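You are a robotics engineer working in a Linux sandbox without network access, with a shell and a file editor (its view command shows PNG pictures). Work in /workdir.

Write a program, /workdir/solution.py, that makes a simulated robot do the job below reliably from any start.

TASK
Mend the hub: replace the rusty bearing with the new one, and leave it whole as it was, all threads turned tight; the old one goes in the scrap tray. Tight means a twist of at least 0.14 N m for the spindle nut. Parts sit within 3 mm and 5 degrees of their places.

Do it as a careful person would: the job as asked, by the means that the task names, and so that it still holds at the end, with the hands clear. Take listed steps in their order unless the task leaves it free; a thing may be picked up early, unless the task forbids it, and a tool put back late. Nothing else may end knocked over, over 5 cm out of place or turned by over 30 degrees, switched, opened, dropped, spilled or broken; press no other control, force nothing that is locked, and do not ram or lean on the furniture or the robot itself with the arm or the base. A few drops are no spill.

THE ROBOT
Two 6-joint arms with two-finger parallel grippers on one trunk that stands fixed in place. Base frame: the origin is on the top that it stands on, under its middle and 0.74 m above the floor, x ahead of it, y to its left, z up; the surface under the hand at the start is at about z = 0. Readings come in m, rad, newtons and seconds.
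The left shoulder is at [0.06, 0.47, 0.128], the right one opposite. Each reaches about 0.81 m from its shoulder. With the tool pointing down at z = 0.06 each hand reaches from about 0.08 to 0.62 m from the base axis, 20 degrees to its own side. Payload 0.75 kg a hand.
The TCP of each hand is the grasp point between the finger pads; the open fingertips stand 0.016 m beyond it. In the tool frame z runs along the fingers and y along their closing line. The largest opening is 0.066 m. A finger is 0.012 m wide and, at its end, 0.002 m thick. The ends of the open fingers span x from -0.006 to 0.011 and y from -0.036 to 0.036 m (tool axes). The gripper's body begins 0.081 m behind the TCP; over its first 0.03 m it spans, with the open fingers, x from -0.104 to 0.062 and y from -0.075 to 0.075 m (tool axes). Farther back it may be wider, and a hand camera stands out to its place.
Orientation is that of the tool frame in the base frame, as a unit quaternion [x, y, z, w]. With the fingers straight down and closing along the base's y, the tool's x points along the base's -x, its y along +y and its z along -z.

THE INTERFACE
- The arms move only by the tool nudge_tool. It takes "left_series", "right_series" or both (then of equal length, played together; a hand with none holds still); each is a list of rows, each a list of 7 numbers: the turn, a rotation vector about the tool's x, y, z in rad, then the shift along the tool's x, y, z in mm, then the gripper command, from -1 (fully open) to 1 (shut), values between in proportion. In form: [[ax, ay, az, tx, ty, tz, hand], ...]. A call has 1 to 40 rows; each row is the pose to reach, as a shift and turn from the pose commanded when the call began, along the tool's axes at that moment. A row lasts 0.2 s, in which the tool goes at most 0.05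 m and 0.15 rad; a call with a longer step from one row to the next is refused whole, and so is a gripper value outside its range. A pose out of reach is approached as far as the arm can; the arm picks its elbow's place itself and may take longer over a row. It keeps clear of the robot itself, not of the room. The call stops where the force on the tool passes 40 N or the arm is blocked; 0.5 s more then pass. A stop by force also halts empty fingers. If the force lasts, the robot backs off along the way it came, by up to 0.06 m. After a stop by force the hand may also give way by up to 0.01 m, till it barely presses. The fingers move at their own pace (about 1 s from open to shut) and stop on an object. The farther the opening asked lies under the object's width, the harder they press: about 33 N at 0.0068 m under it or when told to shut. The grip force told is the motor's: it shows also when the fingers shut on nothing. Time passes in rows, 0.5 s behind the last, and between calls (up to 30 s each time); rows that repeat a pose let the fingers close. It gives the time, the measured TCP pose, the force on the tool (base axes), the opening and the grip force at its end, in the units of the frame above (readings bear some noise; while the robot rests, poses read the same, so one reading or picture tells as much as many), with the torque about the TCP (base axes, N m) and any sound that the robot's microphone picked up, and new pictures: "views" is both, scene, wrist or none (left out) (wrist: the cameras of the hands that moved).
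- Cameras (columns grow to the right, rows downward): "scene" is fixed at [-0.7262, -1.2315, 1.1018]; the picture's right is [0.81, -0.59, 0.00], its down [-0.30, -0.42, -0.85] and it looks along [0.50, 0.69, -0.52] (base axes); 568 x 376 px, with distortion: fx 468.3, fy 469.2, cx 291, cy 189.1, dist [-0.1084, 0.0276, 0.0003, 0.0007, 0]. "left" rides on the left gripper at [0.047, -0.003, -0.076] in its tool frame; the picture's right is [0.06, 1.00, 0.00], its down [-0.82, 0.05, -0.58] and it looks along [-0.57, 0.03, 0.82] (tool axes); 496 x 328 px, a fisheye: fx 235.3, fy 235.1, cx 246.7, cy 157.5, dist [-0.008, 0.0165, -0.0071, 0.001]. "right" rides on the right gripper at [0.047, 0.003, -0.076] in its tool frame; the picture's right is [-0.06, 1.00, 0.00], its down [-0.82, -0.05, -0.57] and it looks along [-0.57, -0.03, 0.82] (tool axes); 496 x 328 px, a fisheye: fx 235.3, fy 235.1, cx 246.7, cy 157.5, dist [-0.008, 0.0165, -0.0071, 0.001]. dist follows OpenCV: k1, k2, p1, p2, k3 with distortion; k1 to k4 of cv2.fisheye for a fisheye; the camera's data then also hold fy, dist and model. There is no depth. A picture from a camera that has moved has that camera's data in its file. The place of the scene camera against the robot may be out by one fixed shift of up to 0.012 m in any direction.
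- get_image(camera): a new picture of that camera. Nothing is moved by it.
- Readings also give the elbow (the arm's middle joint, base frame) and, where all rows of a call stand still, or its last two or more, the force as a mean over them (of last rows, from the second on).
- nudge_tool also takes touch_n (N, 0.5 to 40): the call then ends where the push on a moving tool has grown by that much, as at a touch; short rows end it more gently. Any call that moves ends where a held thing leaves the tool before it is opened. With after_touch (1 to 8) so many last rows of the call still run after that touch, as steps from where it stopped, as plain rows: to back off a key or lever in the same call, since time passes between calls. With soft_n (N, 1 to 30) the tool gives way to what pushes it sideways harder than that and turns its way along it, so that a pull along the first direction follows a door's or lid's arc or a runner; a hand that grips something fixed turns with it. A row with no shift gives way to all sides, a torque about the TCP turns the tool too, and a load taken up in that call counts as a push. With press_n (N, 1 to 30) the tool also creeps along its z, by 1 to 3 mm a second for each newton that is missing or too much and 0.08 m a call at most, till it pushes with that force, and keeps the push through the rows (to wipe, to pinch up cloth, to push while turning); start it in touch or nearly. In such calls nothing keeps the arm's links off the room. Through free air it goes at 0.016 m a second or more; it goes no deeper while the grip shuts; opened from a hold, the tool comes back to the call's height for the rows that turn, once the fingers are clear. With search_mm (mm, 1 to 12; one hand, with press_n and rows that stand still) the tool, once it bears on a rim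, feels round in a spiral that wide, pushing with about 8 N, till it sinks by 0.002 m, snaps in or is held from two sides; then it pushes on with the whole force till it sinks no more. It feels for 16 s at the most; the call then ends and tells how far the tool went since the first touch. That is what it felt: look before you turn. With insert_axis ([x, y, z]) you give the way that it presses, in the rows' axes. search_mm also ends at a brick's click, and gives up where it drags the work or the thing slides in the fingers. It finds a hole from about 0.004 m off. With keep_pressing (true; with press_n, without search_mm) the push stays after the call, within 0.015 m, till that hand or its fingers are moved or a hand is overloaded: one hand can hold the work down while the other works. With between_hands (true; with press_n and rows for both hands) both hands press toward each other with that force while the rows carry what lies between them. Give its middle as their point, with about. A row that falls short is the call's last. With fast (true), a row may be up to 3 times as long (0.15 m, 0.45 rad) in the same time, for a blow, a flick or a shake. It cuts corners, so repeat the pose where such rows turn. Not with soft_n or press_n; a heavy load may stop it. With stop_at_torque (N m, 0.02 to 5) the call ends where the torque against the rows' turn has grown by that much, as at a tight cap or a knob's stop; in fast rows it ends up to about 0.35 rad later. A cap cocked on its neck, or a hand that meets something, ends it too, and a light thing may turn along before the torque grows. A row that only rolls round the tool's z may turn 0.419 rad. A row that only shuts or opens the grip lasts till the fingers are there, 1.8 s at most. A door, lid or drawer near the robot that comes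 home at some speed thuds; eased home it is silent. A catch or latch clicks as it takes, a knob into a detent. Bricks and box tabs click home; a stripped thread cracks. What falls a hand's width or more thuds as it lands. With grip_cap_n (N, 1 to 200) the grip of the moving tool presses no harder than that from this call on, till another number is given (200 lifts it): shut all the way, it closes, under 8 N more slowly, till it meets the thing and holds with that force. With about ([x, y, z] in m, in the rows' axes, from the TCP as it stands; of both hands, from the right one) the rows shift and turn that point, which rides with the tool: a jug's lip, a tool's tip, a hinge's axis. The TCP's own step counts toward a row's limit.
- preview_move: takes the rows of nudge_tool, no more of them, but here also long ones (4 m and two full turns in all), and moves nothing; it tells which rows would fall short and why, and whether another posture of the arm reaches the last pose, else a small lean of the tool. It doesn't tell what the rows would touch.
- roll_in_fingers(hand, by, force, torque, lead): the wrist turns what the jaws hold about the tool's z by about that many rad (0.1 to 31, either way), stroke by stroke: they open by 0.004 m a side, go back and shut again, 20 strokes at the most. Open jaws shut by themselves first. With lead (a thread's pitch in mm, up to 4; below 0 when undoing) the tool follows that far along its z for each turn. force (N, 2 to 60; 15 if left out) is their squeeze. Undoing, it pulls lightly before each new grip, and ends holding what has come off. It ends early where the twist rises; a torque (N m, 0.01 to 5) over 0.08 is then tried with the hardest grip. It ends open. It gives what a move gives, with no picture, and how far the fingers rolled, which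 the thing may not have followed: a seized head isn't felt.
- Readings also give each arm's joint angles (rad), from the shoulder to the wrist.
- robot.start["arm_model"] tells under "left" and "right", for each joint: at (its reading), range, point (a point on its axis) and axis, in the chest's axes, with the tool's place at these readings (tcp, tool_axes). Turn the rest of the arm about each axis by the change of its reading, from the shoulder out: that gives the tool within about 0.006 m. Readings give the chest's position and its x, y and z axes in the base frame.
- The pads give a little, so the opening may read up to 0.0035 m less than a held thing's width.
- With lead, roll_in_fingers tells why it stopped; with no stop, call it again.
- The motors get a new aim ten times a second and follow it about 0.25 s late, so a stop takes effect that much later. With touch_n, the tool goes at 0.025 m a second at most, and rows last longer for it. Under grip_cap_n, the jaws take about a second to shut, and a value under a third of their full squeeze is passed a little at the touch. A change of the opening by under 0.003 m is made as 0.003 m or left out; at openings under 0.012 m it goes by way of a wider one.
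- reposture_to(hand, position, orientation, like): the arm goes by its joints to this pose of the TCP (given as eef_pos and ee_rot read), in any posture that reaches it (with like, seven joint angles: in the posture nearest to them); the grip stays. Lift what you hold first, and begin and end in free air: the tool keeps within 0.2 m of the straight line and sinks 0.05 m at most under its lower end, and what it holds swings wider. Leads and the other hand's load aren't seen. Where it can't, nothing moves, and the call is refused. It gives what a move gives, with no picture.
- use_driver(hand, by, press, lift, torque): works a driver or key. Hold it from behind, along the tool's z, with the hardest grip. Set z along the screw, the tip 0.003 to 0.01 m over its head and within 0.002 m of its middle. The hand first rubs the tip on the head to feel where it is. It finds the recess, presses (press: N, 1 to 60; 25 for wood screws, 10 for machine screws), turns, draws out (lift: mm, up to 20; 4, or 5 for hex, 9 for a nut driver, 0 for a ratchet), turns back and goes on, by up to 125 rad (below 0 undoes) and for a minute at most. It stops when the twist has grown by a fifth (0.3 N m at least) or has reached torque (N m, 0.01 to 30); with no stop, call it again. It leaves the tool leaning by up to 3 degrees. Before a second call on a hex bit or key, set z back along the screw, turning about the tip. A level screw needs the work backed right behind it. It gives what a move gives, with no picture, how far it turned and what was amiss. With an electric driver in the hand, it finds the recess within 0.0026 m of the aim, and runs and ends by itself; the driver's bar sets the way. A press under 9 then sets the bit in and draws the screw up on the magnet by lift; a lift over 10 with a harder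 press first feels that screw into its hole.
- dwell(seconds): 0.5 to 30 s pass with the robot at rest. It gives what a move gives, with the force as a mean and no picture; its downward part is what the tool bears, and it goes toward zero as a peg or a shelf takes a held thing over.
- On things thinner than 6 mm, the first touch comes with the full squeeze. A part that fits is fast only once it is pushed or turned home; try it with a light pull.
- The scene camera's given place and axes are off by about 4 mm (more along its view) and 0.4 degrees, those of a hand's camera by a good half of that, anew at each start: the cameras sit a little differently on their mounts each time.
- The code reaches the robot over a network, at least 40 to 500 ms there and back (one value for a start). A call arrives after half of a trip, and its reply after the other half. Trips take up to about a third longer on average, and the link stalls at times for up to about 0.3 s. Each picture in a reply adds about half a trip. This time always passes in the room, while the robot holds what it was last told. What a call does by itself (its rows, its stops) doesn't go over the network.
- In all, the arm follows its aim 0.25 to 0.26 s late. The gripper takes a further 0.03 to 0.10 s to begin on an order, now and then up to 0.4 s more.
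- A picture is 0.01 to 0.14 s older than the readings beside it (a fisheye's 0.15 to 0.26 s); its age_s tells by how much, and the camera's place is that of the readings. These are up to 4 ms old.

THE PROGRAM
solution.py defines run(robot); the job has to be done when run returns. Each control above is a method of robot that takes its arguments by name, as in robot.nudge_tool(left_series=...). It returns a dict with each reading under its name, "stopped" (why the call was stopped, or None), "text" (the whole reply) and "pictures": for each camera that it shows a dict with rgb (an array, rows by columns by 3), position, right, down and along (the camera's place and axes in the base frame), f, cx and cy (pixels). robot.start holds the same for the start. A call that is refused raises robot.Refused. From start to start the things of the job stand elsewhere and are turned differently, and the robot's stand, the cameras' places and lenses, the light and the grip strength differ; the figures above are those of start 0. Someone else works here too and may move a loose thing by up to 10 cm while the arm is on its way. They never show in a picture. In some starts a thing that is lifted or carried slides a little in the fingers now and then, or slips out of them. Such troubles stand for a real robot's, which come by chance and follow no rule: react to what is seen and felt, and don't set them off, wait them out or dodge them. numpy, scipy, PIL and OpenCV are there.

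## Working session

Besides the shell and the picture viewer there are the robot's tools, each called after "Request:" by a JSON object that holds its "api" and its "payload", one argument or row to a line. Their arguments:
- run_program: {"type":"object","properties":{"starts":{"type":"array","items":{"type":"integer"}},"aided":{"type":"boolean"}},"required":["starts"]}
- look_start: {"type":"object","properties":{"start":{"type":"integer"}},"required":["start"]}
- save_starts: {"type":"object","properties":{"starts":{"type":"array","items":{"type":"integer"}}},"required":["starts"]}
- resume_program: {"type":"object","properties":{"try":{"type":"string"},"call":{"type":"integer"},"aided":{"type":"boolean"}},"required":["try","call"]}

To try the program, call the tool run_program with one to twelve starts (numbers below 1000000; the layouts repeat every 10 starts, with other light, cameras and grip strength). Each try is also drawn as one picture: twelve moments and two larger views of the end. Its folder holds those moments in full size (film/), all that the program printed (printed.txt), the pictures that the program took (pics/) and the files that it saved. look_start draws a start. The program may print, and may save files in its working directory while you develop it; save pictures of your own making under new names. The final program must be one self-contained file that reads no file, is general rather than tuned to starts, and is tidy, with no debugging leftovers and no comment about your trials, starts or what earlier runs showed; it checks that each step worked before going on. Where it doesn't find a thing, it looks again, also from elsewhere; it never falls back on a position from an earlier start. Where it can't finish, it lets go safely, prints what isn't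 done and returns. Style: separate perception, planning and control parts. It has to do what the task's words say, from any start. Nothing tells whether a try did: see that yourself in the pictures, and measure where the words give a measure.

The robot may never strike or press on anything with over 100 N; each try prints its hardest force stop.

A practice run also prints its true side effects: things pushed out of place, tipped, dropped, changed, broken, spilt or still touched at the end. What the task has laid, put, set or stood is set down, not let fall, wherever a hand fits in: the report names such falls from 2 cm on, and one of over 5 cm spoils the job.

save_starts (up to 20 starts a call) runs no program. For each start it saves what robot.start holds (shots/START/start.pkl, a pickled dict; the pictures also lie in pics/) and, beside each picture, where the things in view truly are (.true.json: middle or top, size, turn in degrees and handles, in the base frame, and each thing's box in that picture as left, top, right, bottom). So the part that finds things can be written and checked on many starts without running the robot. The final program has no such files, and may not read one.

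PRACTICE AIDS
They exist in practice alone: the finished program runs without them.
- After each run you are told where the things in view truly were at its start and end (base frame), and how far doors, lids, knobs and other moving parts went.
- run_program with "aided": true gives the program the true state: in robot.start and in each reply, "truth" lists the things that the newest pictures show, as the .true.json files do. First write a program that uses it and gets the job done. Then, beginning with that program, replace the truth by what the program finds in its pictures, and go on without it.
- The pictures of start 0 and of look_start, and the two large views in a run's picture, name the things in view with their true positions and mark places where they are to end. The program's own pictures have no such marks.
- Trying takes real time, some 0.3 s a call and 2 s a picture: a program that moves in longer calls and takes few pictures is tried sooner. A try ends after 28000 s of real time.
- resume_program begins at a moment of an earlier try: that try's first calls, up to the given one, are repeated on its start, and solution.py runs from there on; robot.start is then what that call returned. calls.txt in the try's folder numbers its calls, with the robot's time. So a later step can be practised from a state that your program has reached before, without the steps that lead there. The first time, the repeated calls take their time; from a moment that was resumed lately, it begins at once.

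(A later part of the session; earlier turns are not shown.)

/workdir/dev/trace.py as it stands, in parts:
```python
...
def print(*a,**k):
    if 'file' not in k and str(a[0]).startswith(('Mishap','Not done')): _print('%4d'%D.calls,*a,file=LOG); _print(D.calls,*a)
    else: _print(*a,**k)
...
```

View /workdir/tmp/m.png

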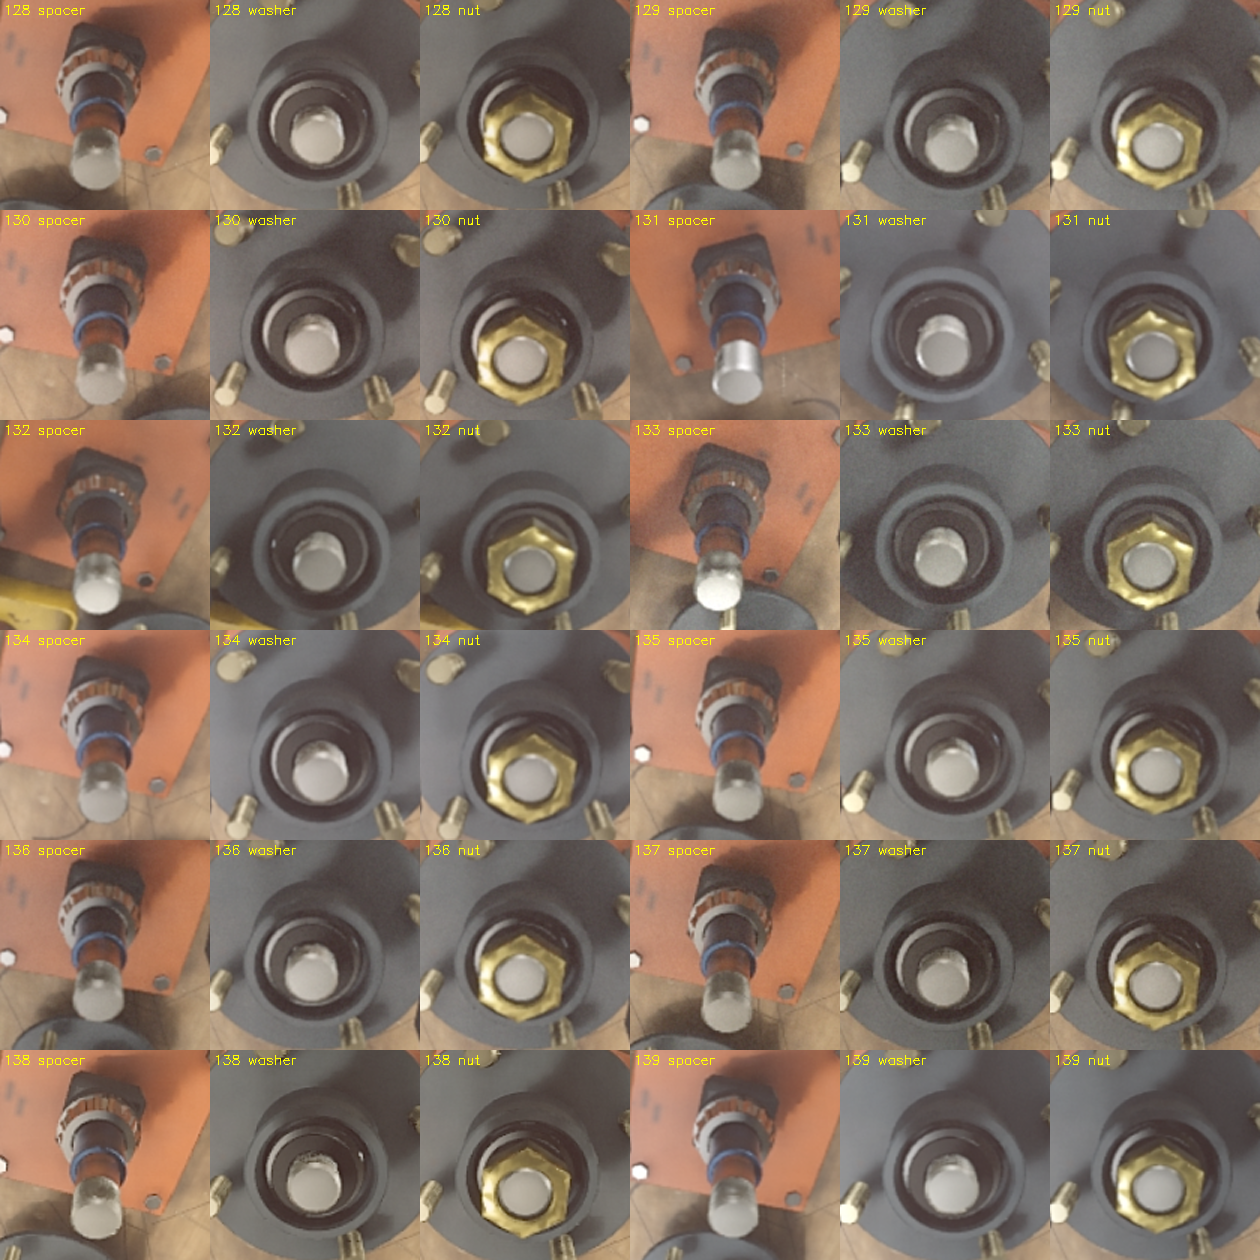

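Request:
{"api": "run_program", "payload": {
  "starts": [140,141,142,143,144,145,146,147,148,149,150,151]
}}

```text
start 140: the program ran to its end; ended at 1735 s after 1002 calls; force stops 0; side effects: none; picture: runs/105_start140/film.png
truly, at the start (base frame, m): new bearing middle [0.151, -0.19, 0.008], turned 143.0 degrees; four-stud hub middle [0.14, 0.05, 0.076], turned -90.0 degrees; red grease cap middle [0.14, 0.05, 0.125], turned -90.0 degrees; scrap tray top [0.054, 0.26, 0.004], turned -103.0 degrees; hub leaflet middle [0.447, 0.123, 0.133], turned -99.0 degrees; scrap tray middle [0.054, 0.26, 0.014], turned -103.0 degrees
truly, at the end (base frame, m): four-stud hub middle [0.141, 0.05, 0.076], turned -90.0 degrees; red grease cap middle [0.141, 0.05, 0.125], turned -104.0 degrees; rusty bearing middle [0.06, 0.255, 0.012], turned -105.0 degrees; scrap tray top [0.06, 0.259, 0.004], turned -103.0 degrees; scrap tray middle [0.06, 0.259, 0.014], turned -103.0 degrees; hub leaflet middle [0.447, 0.123, 0.133], turned -99.0 degrees
Mishap: a stud of the hub is not in the fingers.
Mishap: the spacer is not where it was.

start 141: the program ran to its end; ended at 1472 s after 837 calls; force stops 0; side effects: none; picture: runs/105_start141/film.png
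truly, at the start (base frame, m): new bearing middle [0.027, -0.176, 0.008], turned -72.0 degrees; four-stud hub middle [0.14, -0.05, 0.076], turned -90.0 degrees; red grease cap middle [0.14, -0.05, 0.125], turned -90.0 degrees; scrap tray top [0.164, 0.168, 0.004], turned -91.0 degrees; hub leaflet middle [0.416, 0.058, 0.133], turned -98.0 degrees
truly, at the end (base frame, m): four-stud hub middle [0.141, -0.051, 0.076], turned -88.0 degrees; red grease cap middle [0.141, -0.051, 0.125], turned -83.0 degrees; rusty bearing middle [0.168, 0.164, 0.012], turned -86.0 degrees; scrap tray top [0.163, 0.168, 0.004], turned -91.0 degrees; scrap tray middle [0.163, 0.168, 0.014], turned -91.0 degrees; hub leaflet middle [0.416, 0.058, 0.133], turned -98.0 degrees
Mishap: a stud of the hub is not in the fingers.

start 142: the program ran to its end; ended at 1327 s after 728 calls; force stops 0; side effects: none; picture: runs/105_start142/film.png
truly, at the start (base frame, m): new bearing middle [0.181, 0.196, 0.008], turned 2.0 degrees; four-stud hub middle [0.16, 0.05, 0.076], turned 90.0 degrees; red grease cap middle [0.16, 0.05, 0.125], turned 90.0 degrees; scrap tray top [0.132, -0.114, 0.004], turned 97.0 degrees
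truly, at the end (base frame, m): four-stud hub middle [0.16, 0.05, 0.076], turned 90.0 degrees; red grease cap middle [0.16, 0.05, 0.125], turned -97.0 degrees; rusty bearing middle [0.126, -0.118, 0.012], turned 105.0 degrees; scrap tray top [0.132, -0.114, 0.004], turned 97.0 degrees; scrap tray middle [0.132, -0.114, 0.014], turned 97.0 degrees

start 143: the program ran to its end; ended at 1653 s after 850 calls; force stops 0; side effects: none; picture: runs/105_start143/film.png
truly, at the start (base frame, m): new bearing middle [0.212, 0.185, 0.008], turned 31.0 degrees; four-stud hub middle [0.16, 0.05, 0.076], turned 90.0 degrees; red grease cap middle [0.16, 0.05, 0.125], turned 90.0 degrees; scrap tray top [0.024, -0.187, 0.004], turned 101.0 degrees; scrap tray middle [0.024, -0.187, 0.014], turned 101.0 degrees
truly, at the end (base frame, m): four-stud hub middle [0.161, 0.05, 0.076], turned 90.0 degrees; red grease cap middle [0.161, 0.05, 0.125], turned 95.0 degrees; rusty bearing middle [0.029, -0.192, 0.012], turned 95.0 degrees; scrap tray top [0.024, -0.186, 0.004], turned 101.0 degrees; scrap tray middle [0.024, -0.186, 0.014], turned 101.0 degrees
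Mishap: the outer bearing is not in its place.

start 144: the program ran to its end; ended at 1382 s after 791 calls; force stops 0; side effects: none; picture: runs/105_start144/film.png
truly, at the start (base frame, m): new bearing middle [0.132, -0.12, 0.008], turned 32.0 degrees; four-stud hub middle [0.14, 0.05, 0.076], turned -90.0 degrees; red grease cap middle [0.14, 0.05, 0.125], turned -90.0 degrees; hub leaflet middle [0.388, 0.146, 0.133], turned -81.0 degrees
truly, at the end (base frame, m): four-stud hub middle [0.141, 0.05, 0.076], turned -90.0 degrees; red grease cap middle [0.141, 0.05, 0.125], turned -96.0 degrees; rusty bearing middle [0.085, 0.246, 0.012], turned -84.0 degrees; scrap tray middle [0.085, 0.246, 0.014], turned -79.0 degrees; hub leaflet middle [0.388, 0.146, 0.133], turned -81.0 degrees

start 145: the program ran to its end; ended at 1505 s after 795 calls; force stops 0; side effects: none; picture: runs/105_start145/film.png
truly, at the start (base frame, m): new bearing middle [0.183, -0.159, 0.008], turned 12.0 degrees; four-stud hub middle [0.14, 0.05, 0.076], turned -90.0 degrees; red grease cap middle [0.14, 0.05, 0.125], turned -90.0 degrees; scrap tray top [0.086, 0.222, 0.004], turned -100.0 degrees; hub leaflet middle [0.417, 0.171, 0.133], turned -105.0 degrees; scrap tray middle [0.086, 0.222, 0.014], turned -100.0 degrees
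truly, at the end (base frame, m): four-stud hub middle [0.14, 0.05, 0.076], turned -91.0 degrees; red grease cap middle [0.14, 0.05, 0.125], turned -84.0 degrees; rusty bearing middle [0.082, 0.226, 0.012], turned -101.0 degrees; scrap tray top [0.086, 0.222, 0.004], turned -100.0 degrees; scrap tray middle [0.086, 0.222, 0.014], turned -100.0 degrees; hub leaflet middle [0.417, 0.171, 0.133], turned -105.0 degrees

start 146: the program ran to its end; ended at 1329 s after 759 calls; force stops 0; side effects: none; picture: runs/105_start146/film.png
truly, at the start (base frame, m): new bearing middle [0.143, -0.106, 0.008], turned 159.0 degrees; four-stud hub middle [0.14, 0.05, 0.076], turned -90.0 degrees; red grease cap middle [0.14, 0.05, 0.125], turned -90.0 degrees; hub leaflet middle [0.432, 0.073, 0.133], turned -101.0 degrees; scrap tray middle [0.069, 0.278, 0.014], turned -91.0 degrees
truly, at the end (base frame, m): four-stud hub middle [0.14, 0.05, 0.076], turned -90.0 degrees; red grease cap middle [0.14, 0.05, 0.125], turned -80.0 degrees; rusty bearing middle [0.073, 0.279, 0.012], turned -103.0 degrees; scrap tray top [0.075, 0.278, 0.004], turned -91.0 degrees; scrap tray middle [0.075, 0.278, 0.014], turned -91.0 degrees; hub leaflet middle [0.432, 0.073, 0.133], turned -101.0 degrees

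start 147: the program ran to its end; ended at 1308 s after 739 calls; force stops 0; side effects: none; picture: runs/105_start147/film.png
truly, at the start (base frame, m): new bearing middle [0.247, -0.062, 0.008], turned 151.0 degrees; four-stud hub middle [0.14, 0.05, 0.076], turned -90.0 degrees; red grease cap middle [0.14, 0.05, 0.125], turned -90.0 degrees; scrap tray top [0.178, 0.32, 0.004], turned -70.0 degrees; hub leaflet middle [0.427, 0.148, 0.133], turned -85.0 degrees; scrap tray middle [0.178, 0.32, 0.014], turned -70.0 degrees
truly, at the end (base frame, m): four-stud hub middle [0.141, 0.05, 0.076], turned -90.0 degrees; red grease cap middle [0.141, 0.05, 0.125], turned -83.0 degrees; rusty bearing middle [0.174, 0.321, 0.012], turned -95.0 degrees; scrap tray top [0.172, 0.319, 0.004], turned -70.0 degrees; scrap tray middle [0.172, 0.319, 0.014], turned -70.0 degrees; hub leaflet middle [0.427, 0.148, 0.133], turned -85.0 degrees

start 148: the program ran to its end; ended at 1725 s after 812 calls; force stops 0; side effects: none; picture: runs/105_start148/film.png
truly, at the start (base frame, m): new bearing middle [0.133, -0.157, 0.008], turned -139.0 degrees; four-stud hub middle [0.14, 0.05, 0.076], turned -90.0 degrees; red grease cap middle [0.14, 0.05, 0.125], turned -90.0 degrees; scrap tray top [0.139, 0.296, 0.004], turned -63.0 degrees; scrap tray middle [0.139, 0.296, 0.014], turned -63.0 degrees; hub leaflet middle [0.398, 0.047, 0.133], turned -101.0 degrees
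truly, at the end (base frame, m): four-stud hub middle [0.141, 0.051, 0.076], turned -90.0 degrees; red grease cap middle [0.141, 0.051, 0.125], turned -98.0 degrees; rusty bearing middle [0.146, 0.3, 0.012], turned -91.0 degrees; scrap tray top [0.139, 0.296, 0.004], turned -63.0 degrees; scrap tray middle [0.139, 0.296, 0.014], turned -63.0 degrees; hub leaflet middle [0.398, 0.047, 0.133], turned -101.0 degrees

start 149: the program ran to its end; ended at 1542 s after 903 calls; force stops 0; side effects: none; picture: runs/105_start149/film.png
truly, at the start (base frame, m): new bearing middle [0.158, -0.238, 0.008], turned -88.0 degrees; four-stud hub middle [0.14, 0.05, 0.076], turned -90.0 degrees; red grease cap middle [0.14, 0.05, 0.125], turned -90.0 degrees; scrap tray top [0.193, 0.287, 0.004], turned -74.0 degrees; hub leaflet middle [0.393, 0.109, 0.133], turned -90.0 degrees; scrap tray middle [0.193, 0.287, 0.014], turned -74.0 degrees
truly, at the end (base frame, m): four-stud hub middle [0.141, 0.051, 0.076], turned -90.0 degrees; red grease cap middle [0.141, 0.051, 0.125], turned 159.0 degrees; rusty bearing middle [0.187, 0.293, 0.012], turned -82.0 degrees; scrap tray top [0.193, 0.287, 0.004], turned -74.0 degrees; scrap tray middle [0.193, 0.287, 0.014], turned -74.0 degrees; hub leaflet middle [0.393, 0.109, 0.133], turned -90.0 degrees
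Mishap: the washer is not where it was.
Mishap: the left arm was stopped on its way: stopped in row 7 (left hand): the held thing left the tool; the commanded pose is now the measured one.

start 150: the program ran to its end; ended at 1447 s after 821 calls; force stops 0; side effects: none; picture: runs/105_start150/film.png
truly, at the start (base frame, m): new bearing middle [0.151, -0.19, 0.008], turned 143.0 degrees; four-stud hub middle [0.14, 0.05, 0.076], turned -90.0 degrees; red grease cap middle [0.14, 0.05, 0.125], turned -90.0 degrees; scrap tray top [0.054, 0.26, 0.004], turned -103.0 degrees; hub leaflet middle [0.447, 0.123, 0.133], turned -99.0 degrees; scrap tray middle [0.054, 0.26, 0.014], turned -103.0 degrees
truly, at the end (base frame, m): four-stud hub middle [0.141, 0.051, 0.076], turned -90.0 degrees; red grease cap middle [0.141, 0.051, 0.125], turned -85.0 degrees; rusty bearing middle [0.059, 0.252, 0.012], turned -122.0 degrees; scrap tray top [0.06, 0.257, 0.004], turned -103.0 degrees; scrap tray middle [0.06, 0.257, 0.014], turned -103.0 degrees; hub leaflet middle [0.447, 0.123, 0.133], turned -99.0 degrees
Mishap: the left arm was stopped on its way: stopped in row 9 (left hand): the held thing left the tool; the commanded pose is now the measured one.

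start 151: the program ran to its end; ended at 1461 s after 768 calls; force stops 0; side effects: none; picture: runs/105_start151/film.png
truly, at the start (base frame, m): new bearing middle [0.027, -0.176, 0.008], turned -72.0 degrees; four-stud hub middle [0.14, -0.05, 0.076], turned -90.0 degrees; red grease cap middle [0.14, -0.05, 0.125], turned -90.0 degrees; scrap tray top [0.164, 0.168, 0.004], turned -91.0 degrees; hub leaflet middle [0.416, 0.058, 0.133], turned -98.0 degrees
truly, at the end (base frame, m): four-stud hub middle [0.141, -0.049, 0.076], turned -89.0 degrees; red grease cap middle [0.141, -0.049, 0.125], turned -98.0 degrees; rusty bearing middle [0.168, 0.166, 0.012], turned -94.0 degrees; scrap tray top [0.164, 0.168, 0.004], turned -91.0 degrees; scrap tray middle [0.164, 0.168, 0.014], turned -91.0 degrees; hub leaflet middle [0.416, 0.058, 0.133], turned -98.0 degrees
```

```bash
cd /workdir && python3 tmp/stack.py runs/105_start* && cat src/42_hub.py
```

```text
class HubCarrier:
    """Both hands on opposite studs of the hub, which is too heavy for one."""

    def __init__(self, hands, bench):
        self.hands, self.bench = hands, bench
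        self.seen = self.homes = self.grips = None
        self.closed = []

    def places(self):
        return np.array([hand.pose.place for hand in self.hands])

    def foot(self):
        return (self.places() - self.grips).mean(axis=0)

    def holding(self):
        return [hand for hand in self.closed if abs(hand.opening - HUB.width) < 0.004]

    def check_hold(self):
        if self.holding() != self.hands:
            raise Trouble("a stud of the hub is not in the fingers")

    def sight(self, hand, guess, angle, close):
        """Bring a hand high or close over its stud, and look at the hub."""
        above, opening, radius, spin = (0.03, STUD_OPENING, 0.005, 0.12) if close else (0.075, FULL_OPENING, 0.02, 0.8)
        hand.set_jaws(opening)
        hand.settle(stud_grasp(hand, guess, angle).shifted(above * UP), 0.002)
        hub = fit_hub(hand.look(), guess, radius, 0.003 + 0.4 * radius, spin=spin)
        if hub.score < SEEN:
            raise Trouble("the hub is not where it was")
        return hand.levelled(hub) if hub.tilt < 0.04 else hub

    def approach(self):
        """Bring the hands over opposite studs; gives the poses in which to grip them."""
        left, right = self.hands
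        stand_by(left, right)
        hub = self.sight(left, self.bench.places[HUB], self.bench.hub_plan.angle, False)
        angle = stud_near(hub, self.bench.hub_plan.angle)
        rough = {left: hub, right: self.sight(right, steadied(hub), angle, False)}
        self.seen = {hand: self.sight(hand, rough[hand], angle, True) for hand in self.hands}
        return [stud_grasp(hand, self.seen[hand], angle) for hand in self.hands]

    def grip(self):
        """Take the studs at their roots. Where the hands were over the spindle is kept for putting the hub back."""
        goals = self.approach()
        for hand, goal in zip(self.hands, goals):
            hand.settle(goal.shifted(0.004 * UP), 0.001, 0.01)
            hand.jaws(HUB.width + 0.006)
            hand.lower(goal.place[2] - 0.012, 0.003)
            hand.ease()
        self.closed = self.hands
        for hand in self.hands:
            hand.jaws(0.0)
            hand.anchor()
        middles = np.array([at_height((goals[0].place + goals[1].place) / 2, goal.place[2]) for goal in goals])
        if self.bench.threaded(HUB):
            self.homes = middles - at_height(self.bench.axis, self.bench.places[HUB].place[2])
        self.grips = self.homes + self.places() - middles
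        self.check_hold()

    def gauge(self):
        """Look how far the studs have slid in the fingers, and allow for it; True if the hub still hangs well."""
        foot, scores, deep = self.foot(), [], True
        for hand, grip in zip(self.hands, self.grips):
            hub = fit_hub(hand.look(), replace(self.seen[hand], place=foot), 0.008, 0.012, 0.15, spin=0.15)
            pad = hub.local(Pose(hand.pose.apply(PAD))).place[2]
            scores.append(hub.score)
            if hub.score > SEEN and pad > HUB.grip + 0.002:
                grip[2] = pad - (hand.pose.axes @ PAD)[2]
                deep &= pad < STUD_TOP - 0.007
        return deep and max(scores) > 0.7 * SEEN

    def move(self, *stages, step=0.008):
        """Lead both hands through their places, without pulling the hub between them."""
        for _ in range(3):
            gaps = np.array(stages) - self.places()
            line = unit(at_height(self.places()[0] - self.places()[1], 0.0))
            gaps -= ((gaps[:, 0] - gaps[:, 1]) @ line)[:, None, None] * np.outer([0.5, -0.5], line)
            goals = [{hand: hand.aim.shifted(gap) for hand, gap in zip(self.hands, pair)} for pair in gaps]
            arrived = lead_through(goals, step)
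            self.check_hold()
            if arrived:
                return
            passed = np.linalg.norm(np.array(stages) - self.places(), axis=(1, 2)).argmin()
            stages, step = stages[passed:], step / 2
        raise Trouble("the hands were stopped with the hub")

    def carry(self, *feet, step=0.008):
        self.move(*(self.grips + foot for foot in feet), step=step)

    def way_to(self, spot):
        """The hub's foot from high over the spindle to low over a spot on the bench."""
        axis, away = self.bench.axis, at_height(spot, 0.0) - self.bench.axis
        return [axis + HUB_HIGH * UP, axis + min(0.09, norm(away)) * unit(away) + HUB_HIGH * UP,
                axis + away + HUB_LOW * UP]

    def lift(self, *rises):
        """Raise the hub where it stands, and make sure of the hold before it goes any farther."""
        start = self.places()
        for rise in rises:
            self.move(start + rise * UP)
        if not self.gauge():
            raise Trouble("the hub has slid in the fingers")

    def put_down(self, depth):
        """Lower the hub till it is borne."""
        borne = lower_together(self.hands, depth, 0.004)
        lead_together({hand: hand.aim.shifted(-0.004 * UP) for hand in self.hands}, 0.004)
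        self.check_hold()
        return borne

    def release(self, hands):
        self.closed = []
        ease_together(hands)
        for hand in hands:
            hand.jaws(STUD_OPENING)
        for hand in hands:
            hand.move(hand.pose.shifted(0.06 * UP), 0.01)

    def set_down(self, way):
        """Carry the hub along a way that ends over its waiting place, and stand it there."""
        bench, spot = self.bench, self.bench.hub_plan.spot
        self.carry(*way, spot + 0.03 * UP, step=0.012)
        self.carry(spot + 0.02 * UP)
        if not self.put_down(0.06) or self.foot()[2] > 0.012:
            bench.bad_spots.append(spot)
            bench.hub_plan = bench.hub_parking(self.hands, angles=[bench.hub_plan.angle])
            raise Trouble("the hub does not come to stand")
        bench.set_hub(at_height(self.foot(), 0.0))
        self.release(self.hands)

    def to_bench(self):
        """Lift the hub off the spindle and stand it on its waiting place."""
        self.grip()
        self.lift(0.01, 0.025, 0.055)
        self.set_down(self.way_to(self.bench.hub_plan.spot))

    def thread_outer(self):
        """Circle the hub on its way down, so that the outer bearing in it finds the spindle's tip."""
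        axis, top = self.bench.axis, SPINDLE_TOP - (OUTER.seat - HUB.seat) + 0.002
        circles = [axis + 0.003 * heading(k * np.pi / 3) + (top - 0.0007 * k) * UP for k in range(17)]
        self.carry(*circles, at_height(axis, circles[-1][2]), step=0.0016)
        self.carry(at_height(axis, circles[-1][2] - 0.004))

    def to_spindle(self):
        """Carry the hub from the bench over the spindle, and let it down to its seat."""
        bench = self.bench
        self.grip()
        self.lift(0.012, 0.025)
        self.carry(*self.way_to(bench.places[HUB].place)[::-1], step=0.012)
        for height in (SPINDLE_TOP + 0.008, 0.1):
            self.carry(bench.axis + height * UP)
        self.gauge()
        for height in (0.095, 0.085, 0.079):
            self.carry(bench.axis + height * UP)
        self.thread_outer()
        for k in range(5):
            self.put_down(self.foot()[2] - HUB.seat + 0.03)
            if self.foot()[2] < HUB.seat + 0.005:
                bench.set_hub(bench.seat(HUB).place)
                self.release(self.hands)
                return
            for _ in range(2):
                self.carry(at_height(bench.axis + 0.003 * heading(k * np.pi / 2), self.foot()[2] + 0.006))
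        raise Trouble("the hub does not go down")

    def let_down(self):
        """Lower the hub with whichever hands still have it, and let go. High in the air, both first take it aside."""
        bench, holding = self.bench, self.holding()
        if not holding:
            return
        foot = np.mean([hand.pose.place - self.grips[self.hands.index(hand)] for hand in holding], axis=0)
        on_spindle = apart(foot, bench.axis) < 0.012 and foot[2] < SPINDLE_TOP
        if len(holding) == 1:
            holding[0].partner.clear()
        elif not on_spindle and (foot[2] > 0.04 or apart(foot, bench.places[HUB].place) > 0.02):
            rest = self.way_to(bench.hub_plan.spot)[1 + (apart(foot, bench.axis) > 0.07):]
            self.set_down([at_height(foot, max(foot[2], rest[0][2])), *rest])
            return
        bench.set_hub(bench.seat(HUB).place if on_spindle else at_height(foot, 0.0))
        for hand in holding:
            hand.anchor()
        for _ in range(2):
            if self.holding():
                lower_together(holding, holding[0].pose.place[2] - 0.03, 0.004)
        self.release(holding)
```

View /workdir/tmp/m.png

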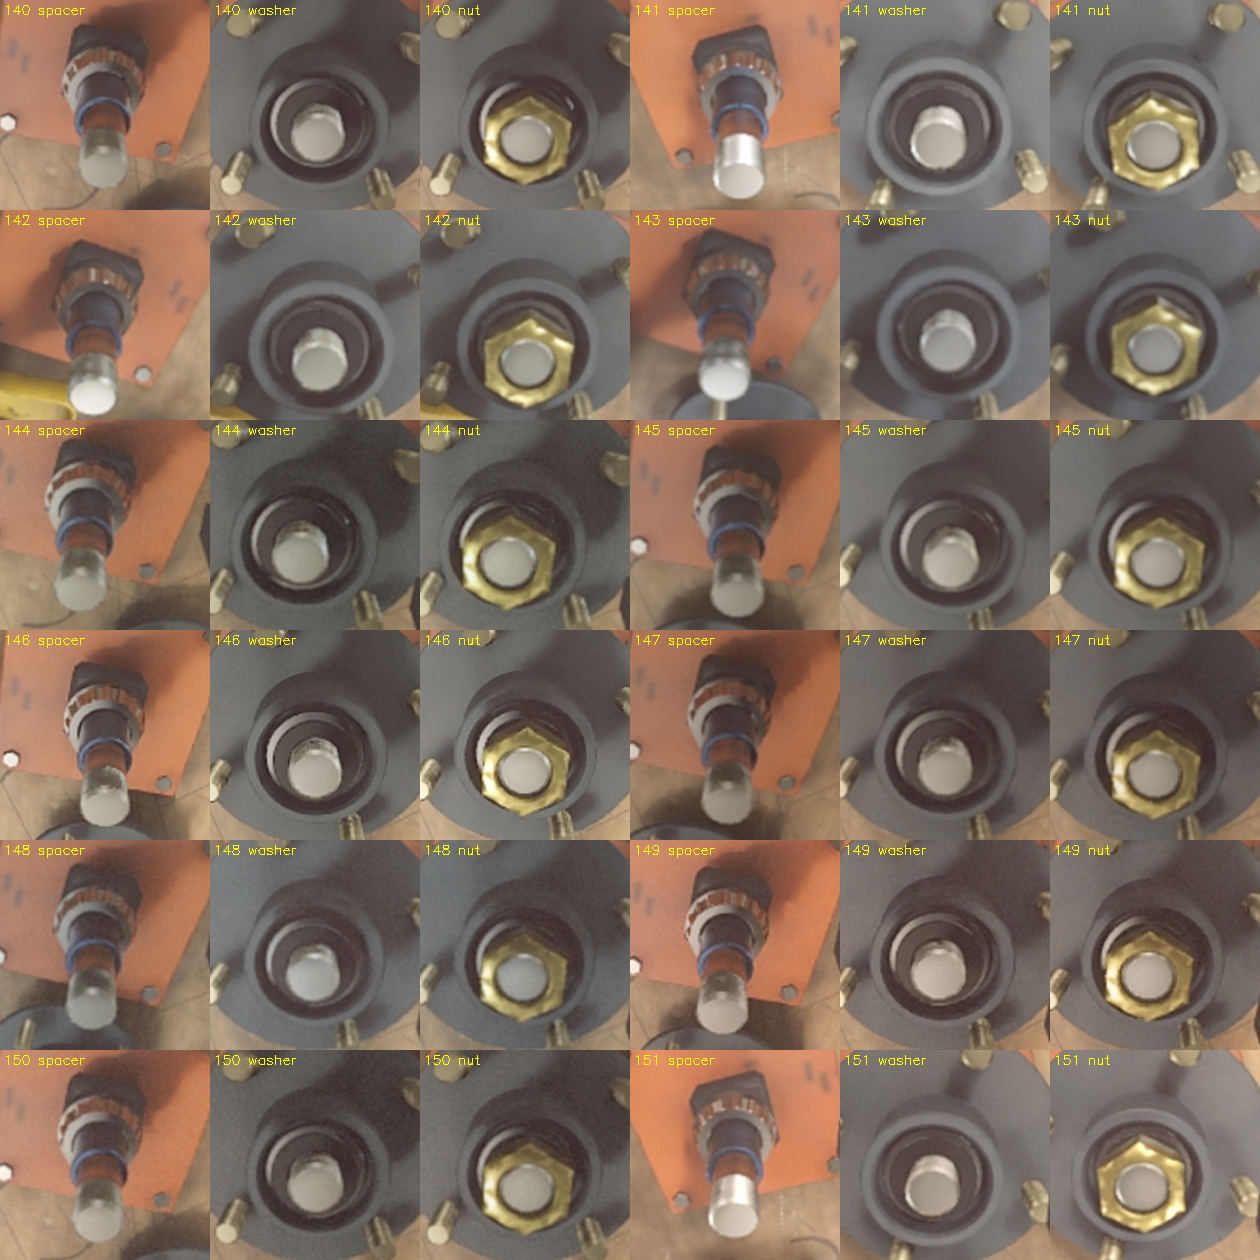

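```bash
cd /workdir && cat > tmp/seq.py <<'EOF'
import sys,glob,json,os,numpy as np
for run in sys.argv[1:]:
    files=sorted((f for f in glob.glob(run+'/pics/*.png') if not os.path.basename(f).startswith('000') and 'scene' not in f),key=lambda f:int(os.path.basename(f).split('_')[0]))
    calls=[int(l.split()[0]) for l in open(run+'/calls.txt') if 'get_image' in l][-len(files):]
    cams=[json.load(open(f[:-4]+'.json')) for f in files]
    # hub sightings: camera looks straight down and is low
    out=[];prev=None
    for i,(c,f,k) in enumerate(zip(cams,files,calls)):
        if c['along'][2]<-0.97 and c['position'][2]<0.27 and k>100:
            out.append('%d%s(%.0f,%.0f,%.0f)%s'%(k,os.path.basename(f).split('_')[1][0],*np.array(c['position'])*1000,'' if i+1>=len(calls) or calls[i+1]-k<8 else ' +%d |'%(calls[i+1]-k)))
    print(run[-3:],' '.join(out)); print()
EOF
python3 tmp/seq.py runs/104_start129 runs/104_start128 runs/104_start134 runs/105_start140 runs/105_start141
```

```text
129 198l(176,86,260) 202r(126,11,265) 204l(176,88,213) 206r(123,16,219) +20 | 226l(180,81,235) 227r(122,20,242) +18 | 426l(188,-62,219) 428r(136,-138,223) 430l(189,-67,174) 433r(131,-127,178) +21 | 454l(188,-66,159) 455r(132,-124,168) 459l(180,83,246) 460r(120,21,248) +23 |

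128 238l(169,80,256) 242r(109,17,248) 244l(168,83,212) 246r(113,14,203) +45 | 311l(169,78,258) 315r(107,17,248) 317l(168,83,212) 319r(113,16,204) +22 | 341l(172,77,236) 342r(109,20,225) +18 | 610l(158,-93,218) 613r(95,-150,208) 615l(162,-96,174) 617r(99,-154,166) +19 | 636l(161,-101,160) 637r(97,-151,156) 641l(170,74,246) 642r(106,22,230) +23 |

134 212l(107,88,252) 216r(171,14,259) 218l(107,87,207) 220r(173,16,214) +41 | 281l(107,88,251) 284r(173,17,259) 286l(106,86,207) 288r(174,19,213) +43 | 351l(105,87,252) 354r(176,16,258) 356l(107,84,206) 358r(176,20,214) +22 | 380l(107,79,229) 381r(180,22,236) +18 | 598l(208,-98,209) 602r(278,-161,220) 604l(205,-101,168) 606r(282,-160,173) +21 | 627l(208,-102,155) 628r(282,-158,163) 632l(104,80,238) 633r(178,25,242) +22 |

140 214l(110,88,255) 217r(179,13,249) 220l(116,92,211) 222r(178,16,204) +48 | 323l(112,90,255) 327r(181,15,248) 329l(112,88,211) 331r(180,15,204) +20 | 351l(113,81,235) 352r(180,17,225) +18 | 564l(277,17,158) 569l(287,-26,158) 664l(202,-59,216) 668r(280,-134,212) 670l(205,-66,173) 672r(272,-135,164) +22 | 694l(206,-67,164) 695r(270,-132,158) 699l(112,86,246) 700r(179,16,236) +23 |

141 237l(101,-15,257) 242r(160,-98,254) 244l(116,-5,213) 246r(160,-96,208) +22 | 268l(117,-8,232) 269r(161,-94,231) +18 | 472l(65,-153,217) 475r(130,-236,215) 480l(81,-144,172) 482r(130,-232,169) +41 | 543l(70,-153,216) 546r(132,-234,212) 548l(71,-151,172) 550r(134,-233,169) +17 | 567l(76,-152,158) 568r(135,-231,161) 572l(108,-11,246) 573r(170,-90,239) +23 |
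```

```bash
cd /workdir && cat > tmp/dt.py <<'EOF'
import sys
run,a,b=sys.argv[1],int(sys.argv[2]),int(sys.argv[3]); L=[l.split() for l in open(run+'/calls.txt') if l[0].isdigit()]
T={int(l[0]):(float(l[1]),l[3]) for l in L}
print(run[-3:],a,' '.join('%.1f%s'%(T[k][0]-T[k-1][0],'' if T[k][1]=='nudge_tool' else T[k][1][0]) for k in range(a+1,b+1)))
EOF
for x in "104_start128 246 291" "104_start128 319 341" "104_start134 220 261" "104_start134 288 331" "104_start134 358 380" "105_start140 222 270" "105_start140 331 351" "105_start141 482 523" "105_start141 550 567"; do python3 tmp/dt.py runs/$x; done
```

```text
128 246 1.9 2.5 1.3 1.5 1.5 1.5 1.6 1.9 1.7 1.3 1.5 1.5 1.5 1.5 1.5 1.9 1.3 1.3 1.6 1.9 2.2 1.9 1.5 1.6 1.5 1.5 1.5 1.5 1.6 1.5 1.5 1.9 1.3 2.3 1.9 1.9 1.3 1.5 1.6 3.8 1.3 2.7 2.9 1.5 0.2g
128 319 1.9 1.3 1.5 1.6 1.6 1.5 1.9 1.7 2.5 2.6 1.3 1.5 1.5 1.5 1.5 1.9 1.3 1.7 1.5 1.9 2.2 0.2g
134 220 1.8 1.3 1.3 1.4 1.5 1.4 1.9 1.7 1.4 1.3 1.4 1.5 1.5 1.8 1.3 1.2 1.5 2.0 1.8 2.1 1.5 1.4 1.5 1.4 1.5 1.5 1.8 1.3 2.4 1.9 1.3 1.8 1.3 1.6 1.5 3.7 1.4 2.9 2.8 1.3 0.1g
134 288 1.9 1.2 1.5 1.4 1.5 1.5 1.8 1.7 2.4 2.5 2.5 1.3 1.4 1.5 1.4 1.5 1.9 1.2 1.3 1.4 2.0 1.9 2.1 1.4 1.5 1.5 1.4 1.5 1.4 1.9 2.1 2.4 1.9 2.1 1.5 1.8 1.5 3.7 1.4 2.8 2.9 1.3 0.1g
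134 358 1.8 1.3 1.5 1.4 1.5 1.8 1.7 2.5 2.4 2.5 1.3 1.4 1.5 1.4 1.5 1.8 1.3 1.3 1.4 1.9 2.1 0.1g
140 222 1.9 1.2 1.4 1.4 1.4 1.8 1.6 2.4 1.2 1.4 1.4 1.4 1.4 1.8 1.2 1.2 1.5 1.6 2.8 1.8 1.5 1.4 1.4 1.4 1.4 1.4 1.4 1.4 1.4 1.4 1.4 1.4 1.4 1.4 1.9 1.2 2.3 1.8 1.0 1.4 1.8 1.5 3.6 1.3 2.9 2.9 1.2 0.0g
140 331 1.8 1.2 1.4 1.4 1.4 1.4 1.8 1.6 1.2 1.2 1.3 1.2 1.2 1.8 1.2 1.2 1.4 1.8 2.0 0.1g
141 482 1.8 1.1 1.4 1.4 1.3 1.4 1.8 1.5 1.2 1.4 1.4 1.3 1.8 1.2 1.2 1.3 1.9 1.8 2.7 1.4 1.4 1.3 1.4 1.4 1.3 1.4 1.8 1.2 2.3 1.8 1.2 1.7 2.0 2.4 1.4 4.6 1.2 3.8 3.6 1.4 0.1g
141 550 1.8 1.2 1.1 1.2 1.2 1.7 1.6 1.2 1.3 1.4 1.4 1.8 1.1 1.2 1.4 1.8 0.0g
```

Request:
{"api": "run_program", "payload": {
  "starts": [152,153,154,155,156,157,158,159,160,161,162,163]
}}

```text
start 152: the program ran to its end; ended at 1483 s after 754 calls; force stops 0; side effects: none; picture: runs/106_start152/film.png
truly, at the start (base frame, m): new bearing middle [0.181, 0.196, 0.008], turned 2.0 degrees; four-stud hub middle [0.16, 0.05, 0.076], turned 90.0 degrees; red grease cap middle [0.16, 0.05, 0.125], turned 90.0 degrees; scrap tray top [0.132, -0.114, 0.004], turned 97.0 degrees
truly, at the end (base frame, m): four-stud hub middle [0.161, 0.05, 0.076], turned 90.0 degrees; red grease cap middle [0.161, 0.05, 0.125], turned 86.0 degrees; rusty bearing middle [0.128, -0.12, 0.012], turned 110.0 degrees; scrap tray top [0.132, -0.114, 0.004], turned 97.0 degrees; scrap tray middle [0.132, -0.114, 0.014], turned 97.0 degrees
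Mishap: the left arm was stopped on its way: stopped in row 10 (left hand): the held thing left the tool; the commanded pose is now the measured one.

start 153: the program ran to its end; ended at 1646 s after 858 calls; force stops 0; side effects: none; picture: runs/106_start153/film.png
truly, at the start (base frame, m): new bearing middle [0.212, 0.185, 0.008], turned 31.0 degrees; four-stud hub middle [0.16, 0.05, 0.076], turned 90.0 degrees; red grease cap middle [0.16, 0.05, 0.125], turned 90.0 degrees
truly, at the end (base frame, m): four-stud hub middle [0.16, 0.05, 0.076], turned 89.0 degrees; red grease cap middle [0.16, 0.05, 0.125], turned 91.0 degrees; rusty bearing middle [0.029, -0.193, 0.012], turned 114.0 degrees; scrap tray top [0.024, -0.186, 0.004], turned 101.0 degrees; scrap tray middle [0.024, -0.186, 0.014], turned 101.0 degrees
Mishap: a stud of the hub is not in the fingers.
Mishap: the outer bearing is not in its place.

start 154: the program ran to its end; ended at 1354 s after 754 calls; force stops 0; side effects: none; picture: runs/106_start154/film.png
truly, at the start (base frame, m): new bearing middle [0.132, -0.12, 0.008], turned 32.0 degrees; four-stud hub middle [0.14, 0.05, 0.076], turned -90.0 degrees; red grease cap middle [0.14, 0.05, 0.125], turned -90.0 degrees; scrap tray top [0.085, 0.246, 0.004], turned -79.0 degrees; hub leaflet middle [0.388, 0.146, 0.133], turned -81.0 degrees; scrap tray middle [0.085, 0.246, 0.014], turned -79.0 degrees
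truly, at the end (base frame, m): four-stud hub middle [0.141, 0.05, 0.076], turned -89.0 degrees; red grease cap middle [0.141, 0.05, 0.125], turned -98.0 degrees; rusty bearing middle [0.086, 0.247, 0.012], turned -95.0 degrees; scrap tray top [0.085, 0.246, 0.004], turned -79.0 degrees; scrap tray middle [0.085, 0.246, 0.014], turned -79.0 degrees; hub leaflet middle [0.388, 0.146, 0.133], turned -81.0 degrees

start 155: the program ran to its end; ended at 1434 s after 793 calls; force stops 0; side effects: none; picture: runs/106_start155/film.png
truly, at the start (base frame, m): new bearing middle [0.183, -0.159, 0.008], turned 12.0 degrees; four-stud hub middle [0.14, 0.05, 0.076], turned -90.0 degrees; red grease cap middle [0.14, 0.05, 0.125], turned -90.0 degrees; scrap tray top [0.086, 0.222, 0.004], turned -100.0 degrees; hub leaflet middle [0.417, 0.171, 0.133], turned -105.0 degrees; scrap tray middle [0.086, 0.222, 0.014], turned -100.0 degrees
truly, at the end (base frame, m): four-stud hub middle [0.141, 0.049, 0.076], turned -89.0 degrees; red grease cap middle [0.141, 0.049, 0.125], turned -83.0 degrees; rusty bearing middle [0.084, 0.228, 0.012], turned -97.0 degrees; scrap tray top [0.086, 0.222, 0.004], turned -100.0 degrees; scrap tray middle [0.086, 0.222, 0.014], turned -100.0 degrees; hub leaflet middle [0.417, 0.171, 0.133], turned -105.0 degrees
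Mishap: the outer bearing is not in its place.

start 156: the program ran to its end; ended at 1766 s after 945 calls; force stops 0; side effects: none; picture: runs/106_start156/film.png
truly, at the start (base frame, m): new bearing middle [0.143, -0.106, 0.008], turned 159.0 degrees; four-stud hub middle [0.14, 0.05, 0.076], turned -90.0 degrees; red grease cap middle [0.14, 0.05, 0.125], turned -90.0 degrees; scrap tray top [0.069, 0.278, 0.004], turned -91.0 degrees; scrap tray middle [0.069, 0.278, 0.014], turned -91.0 degrees; hub leaflet middle [0.432, 0.073, 0.133], turned -101.0 degrees
truly, at the end (base frame, m): four-stud hub middle [0.14, 0.05, 0.076], turned -90.0 degrees; red grease cap middle [0.14, 0.05, 0.125], turned 153.0 degrees; rusty bearing middle [0.074, 0.28, 0.012], turned -102.0 degrees; scrap tray top [0.075, 0.278, 0.004], turned -92.0 degrees; scrap tray middle [0.075, 0.278, 0.014], turned -92.0 degrees; hub leaflet middle [0.432, 0.073, 0.133], turned -101.0 degrees
Mishap: the right arm was stopped on its way: stopped in row 8 (right hand): the held thing left the tool; the commanded pose is now the measured one.
Mishap: the right arm was stopped on its way: stopped in row 5 (right hand): the held thing left the tool; the commanded pose is now the measured one.
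Mishap: the cap is not where it was.

start 157: the program ran to its end; ended at 1628 s after 864 calls; force stops 0; side effects: none; picture: runs/106_start157/film.png
truly, at the start (base frame, m): new bearing middle [0.247, -0.062, 0.008], turned 151.0 degrees; four-stud hub middle [0.14, 0.05, 0.076], turned -90.0 degrees; red grease cap middle [0.14, 0.05, 0.125], turned -90.0 degrees; scrap tray top [0.178, 0.32, 0.004], turned -70.0 degrees; scrap tray middle [0.178, 0.32, 0.014], turned -70.0 degrees; hub leaflet middle [0.427, 0.148, 0.133], turned -85.0 degrees
truly, at the end (base frame, m): four-stud hub middle [0.141, 0.05, 0.076], turned -91.0 degrees; red grease cap middle [0.141, 0.05, 0.125], turned -83.0 degrees; rusty bearing middle [0.173, 0.324, 0.012], turned -91.0 degrees; scrap tray top [0.171, 0.32, 0.004], turned -67.0 degrees; scrap tray middle [0.171, 0.32, 0.014], turned -67.0 degrees; hub leaflet middle [0.427, 0.148, 0.133], turned -85.0 degrees
Mishap: the right arm was stopped on its way: stopped in row 5 (right hand): the held thing left the tool; the commanded pose is now the measured one.
Mishap: the outer bearing is not in its place.

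start 158: the program ran to its end; ended at 1804 s after 887 calls; force stops 0; side effects: none; picture: runs/106_start158/film.png
truly, at the start (base frame, m): new bearing middle [0.133, -0.157, 0.008], turned -139.0 degrees; four-stud hub middle [0.14, 0.05, 0.076], turned -90.0 degrees; red grease cap middle [0.14, 0.05, 0.125], turned -90.0 degrees; scrap tray top [0.139, 0.296, 0.004], turned -63.0 degrees; scrap tray middle [0.139, 0.296, 0.014], turned -63.0 degrees; hub leaflet middle [0.398, 0.047, 0.133], turned -101.0 degrees
truly, at the end (base frame, m): four-stud hub middle [0.141, 0.051, 0.076], turned -90.0 degrees; red grease cap middle [0.141, 0.051, 0.125], turned -82.0 degrees; rusty bearing middle [0.149, 0.301, 0.012], turned -92.0 degrees; scrap tray top [0.143, 0.297, 0.004], turned -63.0 degrees; scrap tray middle [0.143, 0.297, 0.014], turned -63.0 degrees; hub leaflet middle [0.398, 0.047, 0.133], turned -101.0 degrees
Mishap: the new bearing is not where it was.
Mishap: the right arm was stopped on its way: stopped in row 4 (right hand): the held thing left the tool; the commanded pose is now the measured one.

start 159: the program ran to its end; ended at 1466 s after 758 calls; force stops 0; side effects: none; picture: runs/106_start159/film.png
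truly, at the start (base frame, m): new bearing middle [0.158, -0.238, 0.008], turned -88.0 degrees; four-stud hub middle [0.14, 0.05, 0.076], turned -90.0 degrees; red grease cap middle [0.14, 0.05, 0.125], turned -90.0 degrees; scrap tray top [0.193, 0.287, 0.004], turned -74.0 degrees; hub leaflet middle [0.393, 0.109, 0.133], turned -90.0 degrees; scrap tray middle [0.193, 0.287, 0.014], turned -74.0 degrees
truly, at the end (base frame, m): four-stud hub middle [0.14, 0.051, 0.076], turned -92.0 degrees; red grease cap middle [0.14, 0.051, 0.125], turned 148.0 degrees; rusty bearing middle [0.189, 0.294, 0.012], turned -80.0 degrees; scrap tray top [0.193, 0.287, 0.004], turned -74.0 degrees; scrap tray middle [0.193, 0.287, 0.014], turned -74.0 degrees; hub leaflet middle [0.393, 0.109, 0.133], turned -90.0 degrees

start 160: the program ran to its end; ended at 1365 s after 784 calls; force stops 0; side effects: none; picture: runs/106_start160/film.png
truly, at the start (base frame, m): new bearing middle [0.151, -0.19, 0.008], turned 143.0 degrees; four-stud hub middle [0.14, 0.05, 0.076], turned -90.0 degrees; red grease cap middle [0.14, 0.05, 0.125], turned -90.0 degrees; scrap tray top [0.054, 0.26, 0.004], turned -103.0 degrees; hub leaflet middle [0.447, 0.123, 0.133], turned -99.0 degrees; scrap tray middle [0.054, 0.26, 0.014], turned -103.0 degrees
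truly, at the end (base frame, m): four-stud hub middle [0.14, 0.05, 0.076], turned -90.0 degrees; red grease cap middle [0.14, 0.05, 0.125], turned -100.0 degrees; rusty bearing middle [0.056, 0.256, 0.012], turned -103.0 degrees; scrap tray top [0.055, 0.26, 0.004], turned -103.0 degrees; scrap tray middle [0.055, 0.26, 0.014], turned -103.0 degrees; hub leaflet middle [0.447, 0.123, 0.133], turned -99.0 degrees

start 161: the program ran to its end; ended at 1826 s after 998 calls; force stops 0; side effects: none; picture: runs/106_start161/film.png
truly, at the start (base frame, m): new bearing middle [0.027, -0.176, 0.008], turned -72.0 degrees; four-stud hub middle [0.14, -0.05, 0.076], turned -90.0 degrees; red grease cap middle [0.14, -0.05, 0.125], turned -90.0 degrees; scrap tray top [0.164, 0.168, 0.004], turned -91.0 degrees; hub leaflet middle [0.416, 0.058, 0.133], turned -98.0 degrees
truly, at the end (base frame, m): four-stud hub middle [0.141, -0.05, 0.076], turned -90.0 degrees; red grease cap middle [0.141, -0.05, 0.125], turned -74.0 degrees; rusty bearing middle [0.169, 0.17, 0.012], turned -95.0 degrees; scrap tray top [0.166, 0.169, 0.004], turned -92.0 degrees; scrap tray middle [0.166, 0.169, 0.014], turned -92.0 degrees; hub leaflet middle [0.416, 0.058, 0.133], turned -98.0 degrees
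Mishap: the right arm was stopped: stopped in row 5 (right hand): the held thing left the tool; the commanded pose is now the measured one.
Mishap: a stud of the hub is not in the fingers.
Mishap: a stud of the hub is not in the fingers.
Mishap: the outer bearing is not in its place.

start 162: the program ran to its end; ended at 1546 s after 852 calls; force stops 0; side effects: none; picture: runs/106_start162/film.png
truly, at the start (base frame, m): new bearing middle [0.181, 0.196, 0.008], turned 2.0 degrees; four-stud hub middle [0.16, 0.05, 0.076], turned 90.0 degrees; red grease cap middle [0.16, 0.05, 0.125], turned 90.0 degrees; scrap tray top [0.132, -0.114, 0.004], turned 97.0 degrees; scrap tray middle [0.132, -0.114, 0.014], turned 97.0 degrees
truly, at the end (base frame, m): four-stud hub middle [0.16, 0.051, 0.076], turned 89.0 degrees; red grease cap middle [0.16, 0.051, 0.125], turned 105.0 degrees; rusty bearing middle [0.128, -0.115, 0.012], turned 117.0 degrees; scrap tray top [0.132, -0.114, 0.004], turned 97.0 degrees; scrap tray middle [0.132, -0.114, 0.014], turned 97.0 degrees
Mishap: the outer bearing is not in its place.

start 163: the program ran to its end; ended at 1522 s after 770 calls; force stops 0; side effects: none; picture: runs/106_start163/film.png
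truly, at the start (base frame, m): new bearing middle [0.212, 0.185, 0.008], turned 31.0 degrees; four-stud hub middle [0.16, 0.05, 0.076], turned 90.0 degrees; red grease cap middle [0.16, 0.05, 0.125], turned 90.0 degrees; scrap tray top [0.024, -0.187, 0.004], turned 101.0 degrees; scrap tray middle [0.024, -0.187, 0.014], turned 101.0 degrees
truly, at the end (base frame, m): four-stud hub middle [0.161, 0.049, 0.076], turned 90.0 degrees; red grease cap middle [0.161, 0.049, 0.125], turned 109.0 degrees; rusty bearing middle [0.029, -0.194, 0.012], turned 110.0 degrees; scrap tray top [0.024, -0.186, 0.004], turned 101.0 degrees; scrap tray middle [0.024, -0.186, 0.014], turned 101.0 degrees
Mishap: the left arm was stopped on its way: stopped in row 1 (left hand): the held thing left the tool; the commanded pose is now the measured one.
```

```bash
cd /workdir && python3 tmp/stack.py runs/106_start* && cat runs/10[456]_start*/printed.txt | sed 's/stopped in row [0-9]* (\(left\|right\) hand)//; s/the \(left\|right\) arm was stopped\( on its way\)\?//' | sort | uniq -c | sort -rn; for p in "held thing" "stud of" "outer bearing is not" "not where it was" "Mishap"; do echo "$p: $(grep -l "$p" runs/10[456]_start*/printed.txt | wc -l) tries"; done
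```

```text
     10 Mishap: : : the held thing left the tool; the commanded pose is now the measured one.
      8 Mishap: the outer bearing is not in its place.
      8 Mishap: a stud of the hub is not in the fingers.
      3 Mishap: the spacer is not where it was.
      2 Mishap: the new bearing is not where it was.
      1 Mishap: the washer is not where it was.
      1 Mishap: the rusty bearing is not where it was.
      1 Mishap: the rusty bearing does not come up.
      1 Mishap: the cap is not where it was.
held thing: 9 tries
stud of: 6 tries
outer bearing is not: 8 tries
not where it was: 7 tries
Mishap: 19 tries
```

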